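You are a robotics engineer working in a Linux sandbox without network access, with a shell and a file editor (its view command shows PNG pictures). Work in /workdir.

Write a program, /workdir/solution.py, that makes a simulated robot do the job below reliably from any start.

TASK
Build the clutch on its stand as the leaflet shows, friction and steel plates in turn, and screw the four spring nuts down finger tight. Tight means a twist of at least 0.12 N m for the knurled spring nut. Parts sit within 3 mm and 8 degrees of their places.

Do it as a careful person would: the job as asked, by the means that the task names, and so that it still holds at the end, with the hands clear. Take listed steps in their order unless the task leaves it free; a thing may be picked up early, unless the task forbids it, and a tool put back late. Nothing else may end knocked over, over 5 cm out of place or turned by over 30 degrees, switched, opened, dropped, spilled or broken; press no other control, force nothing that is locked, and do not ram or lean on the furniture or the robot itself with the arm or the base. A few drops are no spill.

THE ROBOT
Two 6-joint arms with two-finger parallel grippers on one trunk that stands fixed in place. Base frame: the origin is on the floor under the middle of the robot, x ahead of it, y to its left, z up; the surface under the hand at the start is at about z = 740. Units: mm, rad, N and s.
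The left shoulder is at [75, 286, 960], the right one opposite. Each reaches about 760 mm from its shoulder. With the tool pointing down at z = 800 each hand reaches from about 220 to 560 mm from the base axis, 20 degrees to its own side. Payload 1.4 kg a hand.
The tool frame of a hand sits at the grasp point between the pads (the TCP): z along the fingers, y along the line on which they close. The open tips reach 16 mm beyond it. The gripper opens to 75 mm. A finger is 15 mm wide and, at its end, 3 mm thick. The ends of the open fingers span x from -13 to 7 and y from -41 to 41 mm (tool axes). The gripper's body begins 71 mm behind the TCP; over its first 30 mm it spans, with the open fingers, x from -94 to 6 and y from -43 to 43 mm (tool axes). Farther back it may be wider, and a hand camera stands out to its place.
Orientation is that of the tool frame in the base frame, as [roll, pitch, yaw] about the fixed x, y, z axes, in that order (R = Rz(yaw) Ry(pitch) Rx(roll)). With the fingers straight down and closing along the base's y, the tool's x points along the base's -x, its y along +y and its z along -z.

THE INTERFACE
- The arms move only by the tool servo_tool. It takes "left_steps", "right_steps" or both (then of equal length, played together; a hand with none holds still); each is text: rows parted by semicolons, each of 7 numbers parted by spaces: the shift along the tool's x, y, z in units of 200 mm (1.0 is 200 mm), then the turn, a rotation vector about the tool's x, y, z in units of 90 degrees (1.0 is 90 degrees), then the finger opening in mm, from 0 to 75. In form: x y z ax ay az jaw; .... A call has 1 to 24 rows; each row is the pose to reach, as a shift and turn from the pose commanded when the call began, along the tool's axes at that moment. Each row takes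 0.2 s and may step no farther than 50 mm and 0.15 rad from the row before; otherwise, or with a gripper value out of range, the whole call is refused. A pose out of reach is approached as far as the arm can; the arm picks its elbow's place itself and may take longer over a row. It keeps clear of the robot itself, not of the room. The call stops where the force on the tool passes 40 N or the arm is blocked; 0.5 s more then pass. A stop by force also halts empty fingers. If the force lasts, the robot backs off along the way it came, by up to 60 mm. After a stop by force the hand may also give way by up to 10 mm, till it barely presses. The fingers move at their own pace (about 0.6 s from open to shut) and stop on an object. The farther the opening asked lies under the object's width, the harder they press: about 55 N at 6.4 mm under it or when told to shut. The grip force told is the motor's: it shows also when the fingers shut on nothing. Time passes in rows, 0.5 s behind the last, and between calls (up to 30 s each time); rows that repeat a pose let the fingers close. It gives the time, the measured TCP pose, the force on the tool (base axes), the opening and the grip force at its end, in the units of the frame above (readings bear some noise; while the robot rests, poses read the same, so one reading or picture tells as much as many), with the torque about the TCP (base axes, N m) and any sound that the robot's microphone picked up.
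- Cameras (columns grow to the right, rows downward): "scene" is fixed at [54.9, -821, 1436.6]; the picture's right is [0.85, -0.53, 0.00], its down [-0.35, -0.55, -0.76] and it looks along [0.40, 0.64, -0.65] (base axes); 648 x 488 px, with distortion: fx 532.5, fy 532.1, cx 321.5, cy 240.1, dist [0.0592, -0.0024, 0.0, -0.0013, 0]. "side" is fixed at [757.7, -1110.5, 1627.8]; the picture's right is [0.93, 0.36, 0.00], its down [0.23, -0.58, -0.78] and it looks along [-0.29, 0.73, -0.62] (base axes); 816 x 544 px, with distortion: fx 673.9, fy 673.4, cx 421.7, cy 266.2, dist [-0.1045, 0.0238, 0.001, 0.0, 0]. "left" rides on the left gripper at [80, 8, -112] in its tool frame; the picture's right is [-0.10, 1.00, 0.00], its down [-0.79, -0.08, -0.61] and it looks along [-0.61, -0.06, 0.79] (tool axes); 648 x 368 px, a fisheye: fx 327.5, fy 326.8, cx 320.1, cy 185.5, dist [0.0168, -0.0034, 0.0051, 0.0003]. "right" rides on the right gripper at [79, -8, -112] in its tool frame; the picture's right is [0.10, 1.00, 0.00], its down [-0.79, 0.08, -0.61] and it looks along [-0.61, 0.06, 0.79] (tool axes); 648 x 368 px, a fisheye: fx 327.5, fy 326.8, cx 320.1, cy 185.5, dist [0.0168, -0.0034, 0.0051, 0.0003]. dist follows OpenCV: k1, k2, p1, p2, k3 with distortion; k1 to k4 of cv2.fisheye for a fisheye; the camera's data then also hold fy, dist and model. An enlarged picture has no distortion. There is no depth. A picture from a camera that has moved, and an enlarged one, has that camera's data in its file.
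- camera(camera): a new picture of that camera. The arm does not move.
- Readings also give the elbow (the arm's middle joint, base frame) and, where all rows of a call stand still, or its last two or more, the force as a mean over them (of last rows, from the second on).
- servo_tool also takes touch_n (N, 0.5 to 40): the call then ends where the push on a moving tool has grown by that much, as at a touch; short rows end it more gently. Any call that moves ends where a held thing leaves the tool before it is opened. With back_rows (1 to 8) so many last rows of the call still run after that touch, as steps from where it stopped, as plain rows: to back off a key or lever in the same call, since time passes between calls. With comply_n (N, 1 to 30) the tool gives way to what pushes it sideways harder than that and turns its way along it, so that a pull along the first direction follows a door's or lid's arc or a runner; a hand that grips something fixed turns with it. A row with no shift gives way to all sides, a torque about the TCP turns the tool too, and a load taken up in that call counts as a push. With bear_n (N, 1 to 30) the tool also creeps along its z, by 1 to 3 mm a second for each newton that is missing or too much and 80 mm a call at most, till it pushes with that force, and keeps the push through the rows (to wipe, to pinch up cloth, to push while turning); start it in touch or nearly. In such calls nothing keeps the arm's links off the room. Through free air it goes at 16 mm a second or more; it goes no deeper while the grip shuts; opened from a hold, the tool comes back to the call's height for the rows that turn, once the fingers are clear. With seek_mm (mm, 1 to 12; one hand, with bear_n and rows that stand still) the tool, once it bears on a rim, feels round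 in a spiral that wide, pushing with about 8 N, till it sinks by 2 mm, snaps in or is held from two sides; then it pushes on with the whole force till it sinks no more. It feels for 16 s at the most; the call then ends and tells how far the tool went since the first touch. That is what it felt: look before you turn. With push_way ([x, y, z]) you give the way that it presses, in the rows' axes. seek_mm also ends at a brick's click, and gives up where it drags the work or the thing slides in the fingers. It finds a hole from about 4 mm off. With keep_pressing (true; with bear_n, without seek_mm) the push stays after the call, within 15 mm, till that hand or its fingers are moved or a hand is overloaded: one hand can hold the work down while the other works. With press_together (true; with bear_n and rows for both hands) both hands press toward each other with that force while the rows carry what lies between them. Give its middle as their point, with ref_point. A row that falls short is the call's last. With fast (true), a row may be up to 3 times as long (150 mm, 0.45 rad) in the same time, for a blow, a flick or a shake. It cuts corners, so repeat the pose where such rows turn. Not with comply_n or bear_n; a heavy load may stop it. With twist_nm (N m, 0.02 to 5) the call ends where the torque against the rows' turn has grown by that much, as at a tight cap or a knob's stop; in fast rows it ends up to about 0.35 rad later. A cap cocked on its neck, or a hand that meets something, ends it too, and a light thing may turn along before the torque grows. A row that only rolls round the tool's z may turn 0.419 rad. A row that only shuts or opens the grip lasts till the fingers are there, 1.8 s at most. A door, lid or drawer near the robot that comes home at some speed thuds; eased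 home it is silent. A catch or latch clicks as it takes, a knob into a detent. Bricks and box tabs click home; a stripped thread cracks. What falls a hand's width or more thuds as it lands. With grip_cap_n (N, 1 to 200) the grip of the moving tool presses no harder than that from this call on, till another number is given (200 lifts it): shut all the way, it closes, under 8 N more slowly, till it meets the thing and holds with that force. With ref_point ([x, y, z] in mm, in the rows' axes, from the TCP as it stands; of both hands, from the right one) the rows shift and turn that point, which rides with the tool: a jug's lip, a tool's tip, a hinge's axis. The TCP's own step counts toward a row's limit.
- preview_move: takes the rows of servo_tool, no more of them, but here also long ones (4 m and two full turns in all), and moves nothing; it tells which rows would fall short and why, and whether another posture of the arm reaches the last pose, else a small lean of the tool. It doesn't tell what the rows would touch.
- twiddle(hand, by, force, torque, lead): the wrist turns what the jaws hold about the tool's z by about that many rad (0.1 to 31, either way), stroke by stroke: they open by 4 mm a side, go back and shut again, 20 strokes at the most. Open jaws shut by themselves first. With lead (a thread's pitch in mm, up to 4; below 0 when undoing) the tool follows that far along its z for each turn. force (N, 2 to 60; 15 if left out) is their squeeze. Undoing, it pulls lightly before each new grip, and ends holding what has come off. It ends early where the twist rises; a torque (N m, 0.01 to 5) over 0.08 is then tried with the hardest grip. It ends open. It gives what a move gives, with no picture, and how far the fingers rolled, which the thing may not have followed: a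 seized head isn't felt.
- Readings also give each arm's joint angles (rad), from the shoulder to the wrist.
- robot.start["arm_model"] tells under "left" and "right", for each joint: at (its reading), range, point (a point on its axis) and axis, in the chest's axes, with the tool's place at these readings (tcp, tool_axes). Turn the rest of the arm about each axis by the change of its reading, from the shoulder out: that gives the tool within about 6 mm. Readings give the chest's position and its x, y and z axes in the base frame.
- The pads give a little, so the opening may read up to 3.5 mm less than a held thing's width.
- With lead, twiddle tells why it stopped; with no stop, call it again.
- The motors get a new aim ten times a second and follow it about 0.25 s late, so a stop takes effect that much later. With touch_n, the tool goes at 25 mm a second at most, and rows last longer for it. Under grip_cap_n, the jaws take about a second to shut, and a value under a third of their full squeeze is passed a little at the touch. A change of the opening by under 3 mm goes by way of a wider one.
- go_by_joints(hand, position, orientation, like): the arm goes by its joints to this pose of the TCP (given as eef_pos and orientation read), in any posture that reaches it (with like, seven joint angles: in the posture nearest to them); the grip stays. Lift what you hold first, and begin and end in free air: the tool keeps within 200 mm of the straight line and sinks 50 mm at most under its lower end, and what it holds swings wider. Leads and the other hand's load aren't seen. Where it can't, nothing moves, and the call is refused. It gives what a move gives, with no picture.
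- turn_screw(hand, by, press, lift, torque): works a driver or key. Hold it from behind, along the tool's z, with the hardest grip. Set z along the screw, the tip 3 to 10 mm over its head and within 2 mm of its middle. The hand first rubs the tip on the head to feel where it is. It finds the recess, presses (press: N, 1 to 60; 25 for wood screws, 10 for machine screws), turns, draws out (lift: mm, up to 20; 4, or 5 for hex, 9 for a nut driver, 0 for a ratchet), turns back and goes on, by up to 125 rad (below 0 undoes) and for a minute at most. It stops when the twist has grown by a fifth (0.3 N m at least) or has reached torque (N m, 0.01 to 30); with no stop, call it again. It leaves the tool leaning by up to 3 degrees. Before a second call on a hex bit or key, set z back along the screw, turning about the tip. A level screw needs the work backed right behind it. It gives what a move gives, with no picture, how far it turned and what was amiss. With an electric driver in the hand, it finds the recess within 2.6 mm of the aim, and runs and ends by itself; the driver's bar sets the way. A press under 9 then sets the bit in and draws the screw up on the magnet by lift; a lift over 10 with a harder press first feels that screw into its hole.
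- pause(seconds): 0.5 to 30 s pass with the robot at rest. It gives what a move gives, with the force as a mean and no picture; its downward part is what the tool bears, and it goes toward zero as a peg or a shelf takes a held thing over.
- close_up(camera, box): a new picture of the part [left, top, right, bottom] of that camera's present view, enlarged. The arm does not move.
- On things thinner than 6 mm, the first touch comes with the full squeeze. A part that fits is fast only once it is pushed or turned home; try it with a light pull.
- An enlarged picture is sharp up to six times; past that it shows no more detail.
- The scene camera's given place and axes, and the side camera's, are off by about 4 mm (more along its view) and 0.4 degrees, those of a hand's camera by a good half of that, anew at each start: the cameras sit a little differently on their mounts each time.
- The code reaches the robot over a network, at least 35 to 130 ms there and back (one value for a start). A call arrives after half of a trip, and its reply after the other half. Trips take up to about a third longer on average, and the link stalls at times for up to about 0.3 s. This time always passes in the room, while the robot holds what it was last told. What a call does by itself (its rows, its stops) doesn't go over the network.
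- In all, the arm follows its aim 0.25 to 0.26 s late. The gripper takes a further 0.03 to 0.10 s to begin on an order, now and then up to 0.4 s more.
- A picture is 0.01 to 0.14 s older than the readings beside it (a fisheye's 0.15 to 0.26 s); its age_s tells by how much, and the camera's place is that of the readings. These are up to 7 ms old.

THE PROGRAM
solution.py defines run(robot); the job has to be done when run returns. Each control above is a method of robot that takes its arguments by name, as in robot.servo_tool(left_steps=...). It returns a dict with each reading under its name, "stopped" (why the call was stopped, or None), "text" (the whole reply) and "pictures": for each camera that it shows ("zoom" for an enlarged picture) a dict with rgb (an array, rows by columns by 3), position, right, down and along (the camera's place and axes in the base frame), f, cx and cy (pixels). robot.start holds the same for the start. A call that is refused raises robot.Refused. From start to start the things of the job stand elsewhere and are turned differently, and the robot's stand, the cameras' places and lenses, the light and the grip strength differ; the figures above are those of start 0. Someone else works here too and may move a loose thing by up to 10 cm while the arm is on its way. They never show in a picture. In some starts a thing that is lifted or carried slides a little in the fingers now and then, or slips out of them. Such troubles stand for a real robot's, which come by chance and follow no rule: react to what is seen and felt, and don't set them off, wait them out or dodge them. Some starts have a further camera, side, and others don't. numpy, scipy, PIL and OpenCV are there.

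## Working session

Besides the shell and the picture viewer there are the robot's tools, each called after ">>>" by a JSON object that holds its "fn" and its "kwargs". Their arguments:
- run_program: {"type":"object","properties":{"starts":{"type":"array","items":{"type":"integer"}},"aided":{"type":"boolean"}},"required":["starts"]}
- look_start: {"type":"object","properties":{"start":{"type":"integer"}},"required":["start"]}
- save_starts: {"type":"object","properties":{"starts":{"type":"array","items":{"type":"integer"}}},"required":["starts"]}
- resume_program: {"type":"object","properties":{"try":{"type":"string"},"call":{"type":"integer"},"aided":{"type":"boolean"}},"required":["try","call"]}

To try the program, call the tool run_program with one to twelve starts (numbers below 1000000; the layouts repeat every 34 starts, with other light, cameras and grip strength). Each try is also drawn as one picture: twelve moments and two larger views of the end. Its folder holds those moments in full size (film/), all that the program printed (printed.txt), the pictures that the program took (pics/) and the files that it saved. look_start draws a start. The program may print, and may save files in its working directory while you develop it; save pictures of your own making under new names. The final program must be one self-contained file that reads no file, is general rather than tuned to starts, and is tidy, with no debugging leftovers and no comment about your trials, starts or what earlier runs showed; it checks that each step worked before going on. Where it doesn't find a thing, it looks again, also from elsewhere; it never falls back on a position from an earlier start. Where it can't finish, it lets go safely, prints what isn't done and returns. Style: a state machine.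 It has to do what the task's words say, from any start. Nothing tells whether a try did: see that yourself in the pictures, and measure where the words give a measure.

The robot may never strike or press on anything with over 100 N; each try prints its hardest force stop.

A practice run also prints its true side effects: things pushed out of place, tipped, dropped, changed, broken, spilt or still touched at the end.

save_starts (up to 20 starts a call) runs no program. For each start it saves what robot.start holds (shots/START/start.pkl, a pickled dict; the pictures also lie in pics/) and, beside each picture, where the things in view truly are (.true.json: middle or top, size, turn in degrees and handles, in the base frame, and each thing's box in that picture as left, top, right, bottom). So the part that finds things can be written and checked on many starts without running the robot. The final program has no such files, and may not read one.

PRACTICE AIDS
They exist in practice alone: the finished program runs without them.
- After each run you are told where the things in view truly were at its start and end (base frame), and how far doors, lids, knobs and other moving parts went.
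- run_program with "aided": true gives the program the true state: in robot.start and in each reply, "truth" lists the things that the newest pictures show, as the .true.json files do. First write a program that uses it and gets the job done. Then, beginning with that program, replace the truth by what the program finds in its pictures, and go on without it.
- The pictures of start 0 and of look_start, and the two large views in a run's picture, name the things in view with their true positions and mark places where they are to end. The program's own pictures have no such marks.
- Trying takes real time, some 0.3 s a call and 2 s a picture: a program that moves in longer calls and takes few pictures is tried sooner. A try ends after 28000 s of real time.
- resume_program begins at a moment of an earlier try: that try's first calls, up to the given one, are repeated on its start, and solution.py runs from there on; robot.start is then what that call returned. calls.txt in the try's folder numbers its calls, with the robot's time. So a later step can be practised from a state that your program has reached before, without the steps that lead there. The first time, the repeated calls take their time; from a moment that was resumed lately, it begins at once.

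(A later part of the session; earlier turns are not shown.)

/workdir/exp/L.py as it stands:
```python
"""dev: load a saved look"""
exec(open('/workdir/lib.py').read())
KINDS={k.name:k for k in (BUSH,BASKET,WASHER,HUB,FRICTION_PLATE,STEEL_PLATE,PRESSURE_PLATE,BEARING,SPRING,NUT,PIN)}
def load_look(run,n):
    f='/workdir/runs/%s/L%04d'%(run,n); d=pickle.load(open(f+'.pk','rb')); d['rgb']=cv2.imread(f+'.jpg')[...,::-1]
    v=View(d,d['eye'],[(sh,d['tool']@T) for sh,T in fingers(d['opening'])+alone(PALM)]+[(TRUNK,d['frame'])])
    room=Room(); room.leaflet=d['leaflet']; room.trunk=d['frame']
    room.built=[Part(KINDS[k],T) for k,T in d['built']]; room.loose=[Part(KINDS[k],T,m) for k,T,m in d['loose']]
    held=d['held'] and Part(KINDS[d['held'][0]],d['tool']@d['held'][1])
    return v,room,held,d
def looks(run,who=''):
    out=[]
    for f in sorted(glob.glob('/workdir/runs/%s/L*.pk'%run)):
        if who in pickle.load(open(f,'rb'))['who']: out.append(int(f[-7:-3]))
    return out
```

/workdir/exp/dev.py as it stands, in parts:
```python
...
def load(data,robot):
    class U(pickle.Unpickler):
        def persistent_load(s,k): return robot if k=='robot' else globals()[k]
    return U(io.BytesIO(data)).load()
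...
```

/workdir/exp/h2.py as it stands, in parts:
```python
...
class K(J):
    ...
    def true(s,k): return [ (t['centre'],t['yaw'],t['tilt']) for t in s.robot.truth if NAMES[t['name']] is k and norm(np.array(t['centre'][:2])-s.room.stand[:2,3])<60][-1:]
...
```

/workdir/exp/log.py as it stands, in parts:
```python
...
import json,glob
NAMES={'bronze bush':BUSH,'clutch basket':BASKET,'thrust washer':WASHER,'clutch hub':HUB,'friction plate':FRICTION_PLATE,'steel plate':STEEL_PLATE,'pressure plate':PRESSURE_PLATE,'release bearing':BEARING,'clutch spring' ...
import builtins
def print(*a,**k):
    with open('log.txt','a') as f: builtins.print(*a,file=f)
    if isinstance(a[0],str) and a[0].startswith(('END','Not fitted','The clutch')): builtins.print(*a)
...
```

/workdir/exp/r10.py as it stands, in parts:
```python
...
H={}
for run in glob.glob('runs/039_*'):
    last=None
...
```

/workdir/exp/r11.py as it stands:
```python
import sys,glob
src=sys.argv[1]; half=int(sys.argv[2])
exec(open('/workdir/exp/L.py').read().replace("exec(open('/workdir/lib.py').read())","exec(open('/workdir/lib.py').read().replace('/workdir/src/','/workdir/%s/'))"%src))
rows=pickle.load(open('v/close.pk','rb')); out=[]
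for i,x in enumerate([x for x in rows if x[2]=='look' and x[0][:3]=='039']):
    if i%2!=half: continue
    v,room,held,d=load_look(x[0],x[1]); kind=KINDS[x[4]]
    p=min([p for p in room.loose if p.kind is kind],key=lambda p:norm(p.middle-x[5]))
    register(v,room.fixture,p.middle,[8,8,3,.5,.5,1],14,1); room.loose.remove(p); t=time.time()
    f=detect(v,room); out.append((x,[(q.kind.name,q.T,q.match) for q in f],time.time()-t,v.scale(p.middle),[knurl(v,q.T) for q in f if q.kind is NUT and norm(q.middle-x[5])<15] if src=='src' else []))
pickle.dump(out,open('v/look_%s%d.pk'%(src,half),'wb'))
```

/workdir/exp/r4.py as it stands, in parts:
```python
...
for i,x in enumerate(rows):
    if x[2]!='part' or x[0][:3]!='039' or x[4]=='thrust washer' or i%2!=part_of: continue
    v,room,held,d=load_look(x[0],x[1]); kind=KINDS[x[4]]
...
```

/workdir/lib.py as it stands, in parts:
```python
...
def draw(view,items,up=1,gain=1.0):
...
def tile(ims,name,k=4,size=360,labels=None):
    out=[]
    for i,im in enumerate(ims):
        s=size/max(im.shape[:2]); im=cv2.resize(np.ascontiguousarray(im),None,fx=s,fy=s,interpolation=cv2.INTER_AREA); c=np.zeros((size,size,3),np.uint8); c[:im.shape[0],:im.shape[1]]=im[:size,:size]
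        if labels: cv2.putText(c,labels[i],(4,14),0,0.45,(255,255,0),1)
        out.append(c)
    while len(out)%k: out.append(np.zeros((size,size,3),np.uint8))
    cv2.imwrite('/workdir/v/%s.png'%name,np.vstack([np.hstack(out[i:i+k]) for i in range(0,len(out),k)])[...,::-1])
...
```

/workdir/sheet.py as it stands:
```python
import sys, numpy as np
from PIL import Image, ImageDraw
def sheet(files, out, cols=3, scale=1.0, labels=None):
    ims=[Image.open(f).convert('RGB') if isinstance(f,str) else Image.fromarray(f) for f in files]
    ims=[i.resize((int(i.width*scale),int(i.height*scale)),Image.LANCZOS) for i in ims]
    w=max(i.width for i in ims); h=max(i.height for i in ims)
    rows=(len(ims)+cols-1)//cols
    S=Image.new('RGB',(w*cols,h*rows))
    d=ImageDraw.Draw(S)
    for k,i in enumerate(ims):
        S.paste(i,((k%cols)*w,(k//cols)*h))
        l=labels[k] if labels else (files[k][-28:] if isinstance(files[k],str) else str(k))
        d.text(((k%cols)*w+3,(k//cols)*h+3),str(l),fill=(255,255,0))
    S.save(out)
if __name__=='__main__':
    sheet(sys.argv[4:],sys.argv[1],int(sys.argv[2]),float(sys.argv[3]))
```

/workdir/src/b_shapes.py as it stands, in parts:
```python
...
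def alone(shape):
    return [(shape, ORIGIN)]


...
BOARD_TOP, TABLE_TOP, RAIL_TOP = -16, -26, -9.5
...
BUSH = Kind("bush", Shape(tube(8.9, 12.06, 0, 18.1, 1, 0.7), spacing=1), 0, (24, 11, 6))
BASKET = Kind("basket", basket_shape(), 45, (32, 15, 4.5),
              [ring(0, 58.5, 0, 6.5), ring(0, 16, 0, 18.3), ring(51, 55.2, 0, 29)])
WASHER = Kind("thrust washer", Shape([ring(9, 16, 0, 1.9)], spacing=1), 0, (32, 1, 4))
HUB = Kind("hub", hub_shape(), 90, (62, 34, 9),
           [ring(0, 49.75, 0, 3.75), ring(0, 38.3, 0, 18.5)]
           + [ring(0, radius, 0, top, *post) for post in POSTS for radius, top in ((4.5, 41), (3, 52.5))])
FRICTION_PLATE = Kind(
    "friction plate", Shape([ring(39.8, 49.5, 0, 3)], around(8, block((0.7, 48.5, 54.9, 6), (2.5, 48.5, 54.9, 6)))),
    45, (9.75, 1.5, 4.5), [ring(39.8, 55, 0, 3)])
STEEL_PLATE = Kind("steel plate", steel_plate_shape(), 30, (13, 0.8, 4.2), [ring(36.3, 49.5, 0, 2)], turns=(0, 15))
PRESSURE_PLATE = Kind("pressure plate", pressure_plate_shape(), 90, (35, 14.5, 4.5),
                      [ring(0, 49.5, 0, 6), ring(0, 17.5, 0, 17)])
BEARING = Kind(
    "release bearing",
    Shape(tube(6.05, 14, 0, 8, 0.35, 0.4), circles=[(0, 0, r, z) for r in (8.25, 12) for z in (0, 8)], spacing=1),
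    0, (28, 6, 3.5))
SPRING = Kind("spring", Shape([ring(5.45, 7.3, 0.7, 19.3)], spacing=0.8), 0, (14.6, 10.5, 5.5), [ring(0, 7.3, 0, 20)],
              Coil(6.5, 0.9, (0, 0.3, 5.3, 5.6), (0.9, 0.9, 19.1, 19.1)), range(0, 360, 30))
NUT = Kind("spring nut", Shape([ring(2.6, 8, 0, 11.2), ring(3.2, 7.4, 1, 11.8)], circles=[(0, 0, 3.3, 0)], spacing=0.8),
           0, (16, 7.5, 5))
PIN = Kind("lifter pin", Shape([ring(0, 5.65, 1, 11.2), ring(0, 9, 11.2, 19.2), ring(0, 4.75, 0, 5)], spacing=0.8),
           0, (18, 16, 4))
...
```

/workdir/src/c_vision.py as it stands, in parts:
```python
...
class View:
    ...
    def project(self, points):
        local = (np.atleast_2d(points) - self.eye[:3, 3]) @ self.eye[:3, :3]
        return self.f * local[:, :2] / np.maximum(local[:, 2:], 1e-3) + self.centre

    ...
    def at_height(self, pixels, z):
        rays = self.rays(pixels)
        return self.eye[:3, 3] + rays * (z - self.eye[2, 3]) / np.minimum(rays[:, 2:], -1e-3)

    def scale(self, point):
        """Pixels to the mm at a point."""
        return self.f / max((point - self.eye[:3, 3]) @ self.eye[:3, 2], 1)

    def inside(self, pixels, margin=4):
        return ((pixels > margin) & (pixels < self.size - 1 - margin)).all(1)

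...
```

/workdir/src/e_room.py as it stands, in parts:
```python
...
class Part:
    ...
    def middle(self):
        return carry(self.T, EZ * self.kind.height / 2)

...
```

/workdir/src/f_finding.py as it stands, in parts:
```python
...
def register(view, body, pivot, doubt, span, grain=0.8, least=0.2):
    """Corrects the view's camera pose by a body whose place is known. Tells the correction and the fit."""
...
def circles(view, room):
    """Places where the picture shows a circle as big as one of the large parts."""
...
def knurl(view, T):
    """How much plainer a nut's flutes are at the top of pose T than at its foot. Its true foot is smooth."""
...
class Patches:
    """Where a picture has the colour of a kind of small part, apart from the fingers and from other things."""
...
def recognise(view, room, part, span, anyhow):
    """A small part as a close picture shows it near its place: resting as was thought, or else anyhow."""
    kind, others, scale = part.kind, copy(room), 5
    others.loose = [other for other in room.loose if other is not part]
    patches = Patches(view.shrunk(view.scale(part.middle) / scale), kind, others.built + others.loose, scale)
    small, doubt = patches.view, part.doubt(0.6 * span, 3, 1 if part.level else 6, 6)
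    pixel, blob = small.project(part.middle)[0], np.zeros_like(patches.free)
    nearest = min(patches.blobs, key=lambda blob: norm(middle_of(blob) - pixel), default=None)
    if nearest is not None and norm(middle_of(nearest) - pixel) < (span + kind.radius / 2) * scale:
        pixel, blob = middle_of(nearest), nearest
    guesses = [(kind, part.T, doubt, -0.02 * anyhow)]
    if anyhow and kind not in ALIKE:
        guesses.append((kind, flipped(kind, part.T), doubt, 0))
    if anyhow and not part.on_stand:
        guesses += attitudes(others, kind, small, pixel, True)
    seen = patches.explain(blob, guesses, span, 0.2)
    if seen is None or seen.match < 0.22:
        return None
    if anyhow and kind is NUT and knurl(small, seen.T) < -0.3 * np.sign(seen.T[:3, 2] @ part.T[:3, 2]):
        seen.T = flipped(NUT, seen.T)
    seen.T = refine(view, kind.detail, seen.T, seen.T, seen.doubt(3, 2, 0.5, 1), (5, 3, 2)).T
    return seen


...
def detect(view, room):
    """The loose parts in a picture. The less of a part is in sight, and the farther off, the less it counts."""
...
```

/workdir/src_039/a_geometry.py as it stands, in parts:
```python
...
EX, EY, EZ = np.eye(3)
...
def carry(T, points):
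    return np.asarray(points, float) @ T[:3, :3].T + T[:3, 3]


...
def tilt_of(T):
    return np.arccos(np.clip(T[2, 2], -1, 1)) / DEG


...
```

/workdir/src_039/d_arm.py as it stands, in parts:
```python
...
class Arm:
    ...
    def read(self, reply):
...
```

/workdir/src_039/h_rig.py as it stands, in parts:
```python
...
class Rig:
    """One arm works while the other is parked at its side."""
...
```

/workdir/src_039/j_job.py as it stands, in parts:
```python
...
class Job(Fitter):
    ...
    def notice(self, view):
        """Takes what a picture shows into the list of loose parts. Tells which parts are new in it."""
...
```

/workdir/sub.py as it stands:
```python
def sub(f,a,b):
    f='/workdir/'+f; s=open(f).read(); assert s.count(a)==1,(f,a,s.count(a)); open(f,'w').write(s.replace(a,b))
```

```bash
cd /workdir; (python3 exp/r11.py src_039 0 & python3 exp/r11.py src_039 1; wait); cat > exp/r12.py <<'P'
exec(open('/workdir/exp/L.py').read())
ld=lambda s:sorted(pickle.load(open('v/look_%s0.pk'%s,'rb'))+pickle.load(open('v/look_%s1.pk'%s,'rb')),key=lambda r:r[0][:2])
A,B=ld('src_039'),ld('src'); print(len(A),np.mean([a[2] for a in A]),np.mean([b[2] for b in B]),np.percentile([b[3] for b in B],(0,10,50,100)))
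def d(f): return ' '.join('%s%s t%.0f m%.2f'%(k.split()[-1],Part(KINDS[k],T).middle.round().astype(int),tilt_of(T),m) for k,T,m in f if not KINDS[k].large)
for a,b in zip(A,B):
    x=a[0]; fa=[f for f in a[1] if not KINDS[f[0]].large]; fb=[f for f in b[1] if not KINDS[f[0]].large]
    def same(f,g): return f[0]==g[0] and norm(f[1][:3,3]-g[1][:3,3])<4 and abs(tilt_of(f[1])-tilt_of(g[1]))<12 or f[0]==g[0] and abs(tilt_of(f[1])-90)<10 and abs(tilt_of(g[1])-90)<10 and norm(Part(KINDS[f[0]],f[1]).middle-Part(KINDS[g[0]],g[1]).middle)<4
    oa=[f for f in fa if not any(same(f,g) for g in fb)]; ob=[g for g in fb if not any(same(f,g) for f in fa)]
    if oa or ob: print(x[0][9:],x[1],x[4].split()[-1],x[5].astype(int),'true',x[7],'| old',d(oa),'| new',d(ob))
print(np.sort([k for b in B for k in b[4]]).round(1))
P
python3 exp/r12.py
```

```text
192 0.5838924360771974 1.9631941455105941 [3.83 3.92 4.   4.18]
34 841 nut [-178  196  -10] true None | old nut[-173  197   -7] t28 m0.51 | new nut[-174  197  -10] t180 m0.53
34 848 nut [-173  198   -7] true None | old nut[-174  193  -10] t0 m0.57 | new nut[-175  193  -10] t180 m0.59
34 868 nut [-176  194   -6] true None | old nut[-176  196   -7] t29 m0.55 | new nut[-176  197   -9] t180 m0.60
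34 875 nut [-176  196   -7] true None | old nut[-175  197   -7] t29 m0.52 | new nut[-175  196   -9] t180 m0.53
34 881 nut [-175  197   -7] true None | old nut[-175  197   -7] t28 m0.53 | new nut[-175  196  -10] t180 m0.54
34 888 nut [-175  197   -7] true None | old nut[-176  197   -7] t26 m0.54 | new nut[-176  198   -9] t179 m0.59
34 895 nut [-176  197   -7] true None | old nut[-176  193  -11] t0 m0.56 | new nut[-176  192  -10] t180 m0.59
34 1023 nut [ -73 -122  -10] true None | old nut[ -70 -118   -9] t0 m0.62 | new nut[ -70 -119  -10] t179 m0.68
35 714 spring [-246   -7  -16] true 0 | old  | new spring[-263  -74  -16] t0 m0.40
35 1111 nut [-253  228  -16] true None | old nut[-254  226  -20] t0 m0.58 | new nut[-255  226  -20] t180 m0.61
35 1117 nut [-254  226  -20] true None | old nut[-255  235  -15] t90 m0.58 | new nut[-255  239  -20] t180 m0.60
35 1143 nut [-179  227  -10] true None | old nut[-175  227  -10] t0 m0.63 | new nut[-175  227  -10] t180 m0.61
35 1255 nut [-72 106 -10] true None | old nut[-69 101 -11] t0 m0.62 | new nut[-69 102 -11] t180 m0.60
35 1411 nut [-74 105 -10] true None | old nut[-75  97 -11] t0 m0.63 | new nut[-76  97 -10] t180 m0.61
35 1564 nut [-75 106 -10] true None | old nut[-71 102 -11] t0 m0.62 | new nut[-72 102 -11] t180 m0.60
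35 1714 nut [-75 106 -10] true None | old nut[-72 101 -11] t0 m0.64 | new nut[-73 100 -11] t180 m0.62
41 594 spring [-262  101  -16] true 0 | old  | new spring[-252   88  -18] t90 m0.40 spring[-263  105  -16] t0 m0.58
41 598 spring [-261  101  -16] true 0 | old  | new spring[-253   88  -18] t89 m0.40 spring[-263  106  -16] t0 m0.56
42 505 bearing [-131  -92  -12] true 0 | old nut[-25 -90  -9] t0 m0.55 | new nut[-21 -94 -12] t0 m0.52
42 571 spring [-69 -87  -7] true 0 | old spring[  -7 -133   -4] t0 m0.63 | new spring[  -2 -137   -6] t0 m0.62
43 469 spring [-188  -87   -7] true 0 | old pin[-276  -80  -17] t76 m0.26 | new pin[-278  -81  -18] t76 m0.27 pin[-290  -45  -17] t76 m0.25
43 833 nut [-236 -336  -18] true None | old nut[-236 -336  -17] t40 m0.58 | new nut[-237 -336  -17] t152 m0.59
49 48 bush [-254   61  -17] true 0 | old pin[-282   -5  -16] t73 m0.32 | new 
49 138 washer [-188  112   -8] true 0 | old pin[-121   47   -5] t0 m0.44 | new pin[-125   47   -7] t0 m0.40
49 584 spring [-179 -255   -6] true None | old nut[-221 -194  -11] t0 m0.51 | new nut[-221 -194  -10] t180 m0.51
51 77 bush [-165 -179   -6] true 11 | old bearing[-235 -216  -12] t89 m0.40 | new bearing[-230 -213  -13] t42 m0.64
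54 496 bearing [-176 -455  -12] true 26 | old  | new bearing[-178 -450  -15] t25 m0.66
54 502 bearing [-176 -454  -12] true 26 | old  | new bearing[-178 -450  -15] t25 m0.64
54 512 bearing [-176 -454  -12] true 26 | old  | new bearing[-178 -450  -15] t25 m0.65
54 518 bearing [-176 -454  -12] true 26 | old  | new bearing[-176 -450  -15] t25 m0.66
54 524 bearing [-176 -454  -12] true 26 | old  | new bearing[-177 -449  -14] t27 m0.63
54 534 bearing [-176 -454  -12] true 26 | old  | new bearing[-177 -450  -15] t25 m0.64
54 540 bearing [-176 -454  -12] true 26 | old  | new bearing[-177 -450  -15] t25 m0.66
54 546 bearing [-176 -454  -12] true 26 | old  | new bearing[-177 -450  -15] t25 m0.66
54 676 spring [ -44 -135   -6] true None | old pin[ 164 -167  -16] t76 m0.35 | new pin[ 164 -161  -16] t76 m0.30
63 543 spring [-180  -45   -9] true None | old spring[-183  -51   -6] t0 m0.56 | new spring[-179  -49  -10] t90 m0.65
63 551 spring [-183  -50   -7] true 90 | old spring[-182  -52   -3] t32 m0.54 | new spring[-181  -49   -9] t90 m0.68
63 582 spring [-180   16   -9] true None | old spring[-183   15   -6] t0 m0.55 | new spring[-180   13   -9] t90 m0.64
63 1140 pin [-252 -164  -16] true 180 | old pin[-254 -167  -17] t0 m0.57 | new pin[-253 -163  -16] t180 m0.57
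63 1146 pin [-254 -167  -17] true 180 | old pin[-255 -168  -17] t0 m0.56 | new pin[-253 -163  -16] t180 m0.57
[0.  0.1 0.3 0.5 0.6 0.7 0.7 0.8 0.8 0.8 0.9 0.9 1.  1.  1.  1.  1.  1.  1.  1.1 1.1 1.1 1.1 1.1 1.2 1.2 1.2 1.2 1.3 1.3 1.3 1.4 1.4 1.4 1.4 1.5 1.5 1.5 1.5 1.5 1.5 1.5 1.6 1.6 1.7 1.7 1.7 1.7 1.7
 1.7 1.7 1.7 1.8 1.8 1.8 1.9 1.9 1.9 1.9 1.9 2.2 2.2 2.4]
```

```bash
cd /workdir; cat > exp/r13.py <<'P'
exec(open('/workdir/exp/L.py').read())
ims=[];lab=[]
for a in sys.argv[1:]:
    r,n=a.split(':'); v,room,held,d=load_look('039_start'+r,int(n))
    if d['args'] and d['args'][0] is not None:
        register(v,room.fixture,d['args'][0],[8,8,3,.5,.5,1],14,1)
    f=detect(v,room); im=draw(v,[(alone(p.kind.shape),p.T) for p in f],gain=1.2)
    pt=Patches(v,SPRING,room.built,v.scale(v.at_height(v.size*(.5,.3),BOARD_TOP)[0]))
    for m in pt.blobs: cv2.drawContours(im,cv2.findContours(m.astype(np.uint8),cv2.RETR_LIST,cv2.CHAIN_APPROX_NONE)[0],-1,(255,0,0),1)
    ims.append(im); lab.append(a); print(a,[(p.kind.name,p.middle.round(),round(p.match,2)) for p in f])
tile(ims,'a',2,648,lab)
P
python3 exp/r13.py 41:594 35:714 43:469 43:833
```

```text
41:594 [('spring', array([-252.,   88.,  -18.]), np.float64(0.4)), ('spring', array([-263.,  105.,  -16.]), np.float64(0.58))]
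35:714 [('spring', array([-263.,  -74.,  -16.]), np.float64(0.4)), ('spring', array([-246.,   -8.,  -17.]), np.float64(0.65))]
43:469 [('spring', array([-189.,  -89.,   -6.]), np.float64(0.59)), ('spring', array([-254.,  -46.,  -18.]), np.float64(0.58)), ('lifter pin', array([-278.,  -81.,  -18.]), np.float64(0.27)), ('lifter pin', array([-290.,  -45.,  -17.]), np.float64(0.25))]
43:833 [('spring nut', array([-237., -336.,  -17.]), np.float64(0.59))]
```

View /workdir/v/a.png

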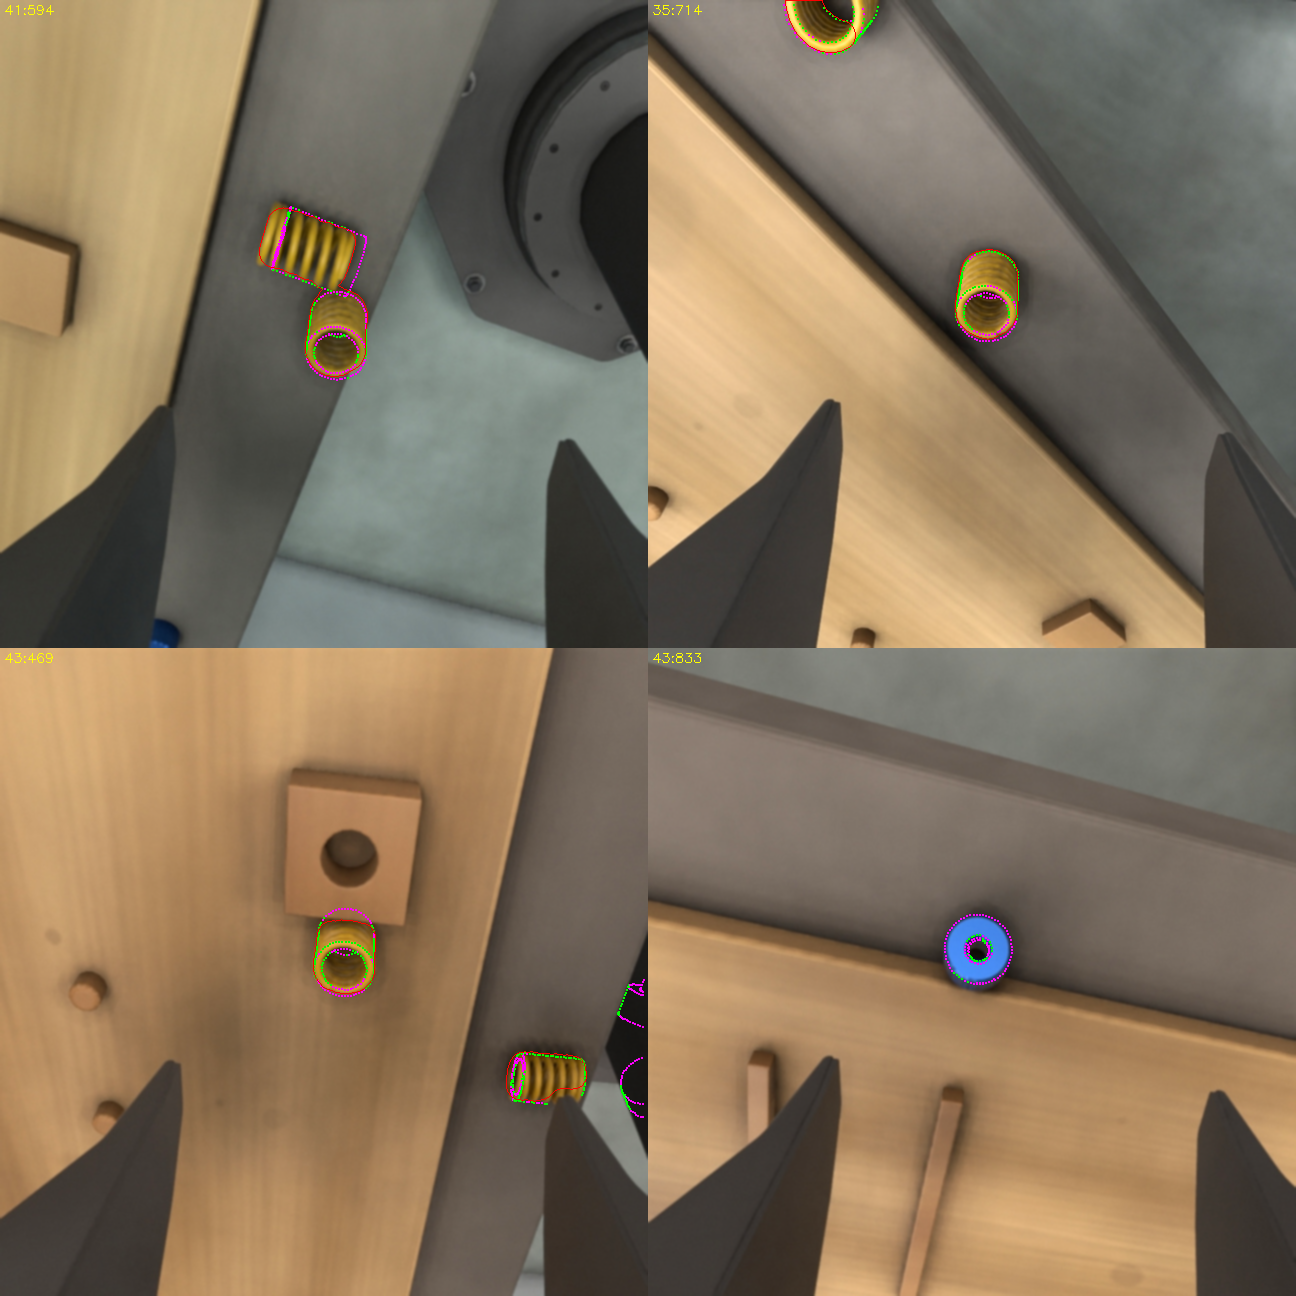

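```bash
cd /workdir; python3 - <<'P'
from sub import sub
sub('src/f_finding.py',"    if anyhow and kind is NUT and knurl(","    if kind is NUT and knurl(")
P
cat > exp/r14.py <<'P'
import sys,glob
src=sys.argv[1]
exec(open('/workdir/exp/L.py').read().replace("exec(open('/workdir/lib.py').read())","exec(open('/workdir/lib.py').read().replace('/workdir/src/','/workdir/%s/'))"%src))
NAMES={'bronze bush':BUSH,'clutch basket':BASKET,'thrust washer':WASHER,'clutch hub':HUB,'friction plate':FRICTION_PLATE,'steel plate':STEEL_PLATE,'pressure plate':PRESSURE_PLATE,'release bearing':BEARING,'clutch spring':SPRING,'lifter pin':PIN}
for run in sorted(glob.glob('runs/039_*')):
    r=run[5:]; n0=int(r[9:])%34; TT={}
    for f in glob.glob(f'/workdir/shots/{n0}/pics/*.true.json'):
        for t in json.load(open(f))['things']: TT[(t['name'],tuple(t['centre']))]=t
    TT=list(TT.values()); w=[t for t in TT if t['name']=='thrust washer'][0]['centre']; S=np.array([w[0]+187,w[1]-112,766.])
    first=int(sorted(glob.glob(run+'/s*_CHOOSE.pkl'))[0].split('/s')[-1][:4])
    ns=[n for n in looks(r,'glance') if n<=first]
    later=[n for n in looks(r) if n>first]; leaf=load_look(r,later[0])[1].leaflet
    j=Job.__new__(Job); j.room=None
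    for n in ns:
        v,room,held,d=load_look(r,n)
        if j.room is None: j.room=room; room.leaflet=leaf
        register(v,room.fixture,v.at_height(v.project(carry(d['tool'],[[0,0,0]])+0*EZ),BOARD_TOP)[0] if 0 else v.eye[:3,3]+370*(d['tool'][:3,:3]@Rig.SIGHT),[10,10,4,1,1,1.5],25,1.5)
        j.notice(v)
    out=[]; left=list(j.room.loose)
    for t in TT:
        if t['name'] not in NAMES: continue
        c=np.array(t['centre'])-S; m=[p for p in left if p.kind is NAMES[t['name']] and norm((p.middle-c)[:2])<14]
        if m: left.remove(m[0])
        else: out.append('MISS %s%s'%(t['name'],c[:2]))
    print(r[9:],len(ns),'nuts',sum(p.kind is NUT for p in left),*out,*['EXTRA %s%s m%.2f'%(p.kind.name,p.middle.round(),p.match) for p in left if p.kind is not NUT])
P
(python3 exp/r14.py src > /tmp/new.txt & python3 exp/r14.py src_039 >/tmp/old.txt; wait); cat /tmp/old.txt; echo; cat /tmp/new.txt
```

```text
34 8 nuts 4 MISS clutch hub[-205. -221.]
35 8 nuts 4 MISS clutch hub[-143. -215.]
36 8 nuts 4 MISS clutch hub[-174. -187.] EXTRA steel plate[-176. -186.  -12.] m0.55
38 8 nuts 4
41 8 nuts 4 MISS clutch hub[-143. -215.]
42 8 nuts 4
43 8 nuts 4
49 8 nuts 4
51 8 nuts 4 MISS clutch hub[-143. -215.]
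54 8 nuts 4 MISS release bearing[-176. -450.]
63 8 nuts 4 MISS bronze bush[-221.  -28.]
67 8 nuts 4 MISS bronze bush[-255.  310.] MISS clutch hub[-194. -206.] EXTRA lifter pin[-256.  310.  -17.] m0.65

34 8 nuts 4 MISS clutch hub[-205. -221.]
35 8 nuts 4 MISS clutch hub[-143. -215.]
36 8 nuts 4 MISS clutch hub[-174. -187.] EXTRA steel plate[-176. -186.  -12.] m0.55
38 8 nuts 4
41 8 nuts 4 MISS clutch hub[-143. -215.]
42 8 nuts 4
43 8 nuts 4
49 8 nuts 4
51 8 nuts 4 MISS clutch hub[-143. -215.] EXTRA spring[104. 231. -16.] m0.58
54 8 nuts 4 MISS release bearing[-176. -450.]
63 8 nuts 4 MISS bronze bush[-221.  -28.]
67 8 nuts 4 MISS clutch hub[-194. -206.]
```

```bash
cd /workdir; cat > exp/r15.py <<'P'
exec(open('/workdir/exp/L.py').read())
ims=[];lab=[]
for r,P,R in ((35,(-143,-215,0),90),(36,(-174,-187,0),90),(67,(-194,-206,0),90),(51,(104,231,-16),50),(63,(-221,-28,-7),50),(54,(-176,-450,-15),50)):
    run='039_start%d'%r; P=np.array(P,float); leaf=load_look(run,looks(run)[-1])[1].leaflet
    for n in looks(run,'glance')[:8]:
        v,room,held,d=load_look(run,n); px=v.project(P); room.leaflet=leaf
        if not v.inside(px,5)[0]: continue
        register(v,room.fixture,v.eye[:3,3]+370*(d['tool'][:3,:3]@Rig.SIGHT),[10,10,4,1,1,1.5],25,1.5)
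        f=[p for p in detect(v,room) if norm(p.middle-P)<50]; c=px[0].astype(int); h=int(R*v.scale(P))
        im=np.pad(draw(v,[(alone(p.kind.shape),p.T) for p in f],gain=1.2),((h,h),(h,h),(0,0)))[c[1]:c[1]+2*h,c[0]:c[0]+2*h]
        ims.append(cv2.resize(im,(360,360),interpolation=cv2.INTER_CUBIC)); lab.append('%d:%d circ%d %s'%(r,n,sum(norm(q-P)<50 for q in circles(v,room)),' '.join('%s%.2f'%(p.kind.name[:5],p.match) for p in f)))
tile(ims[:20],'a',5,360,lab)
P
python3 exp/r15.py
```

```text
(no output)
```

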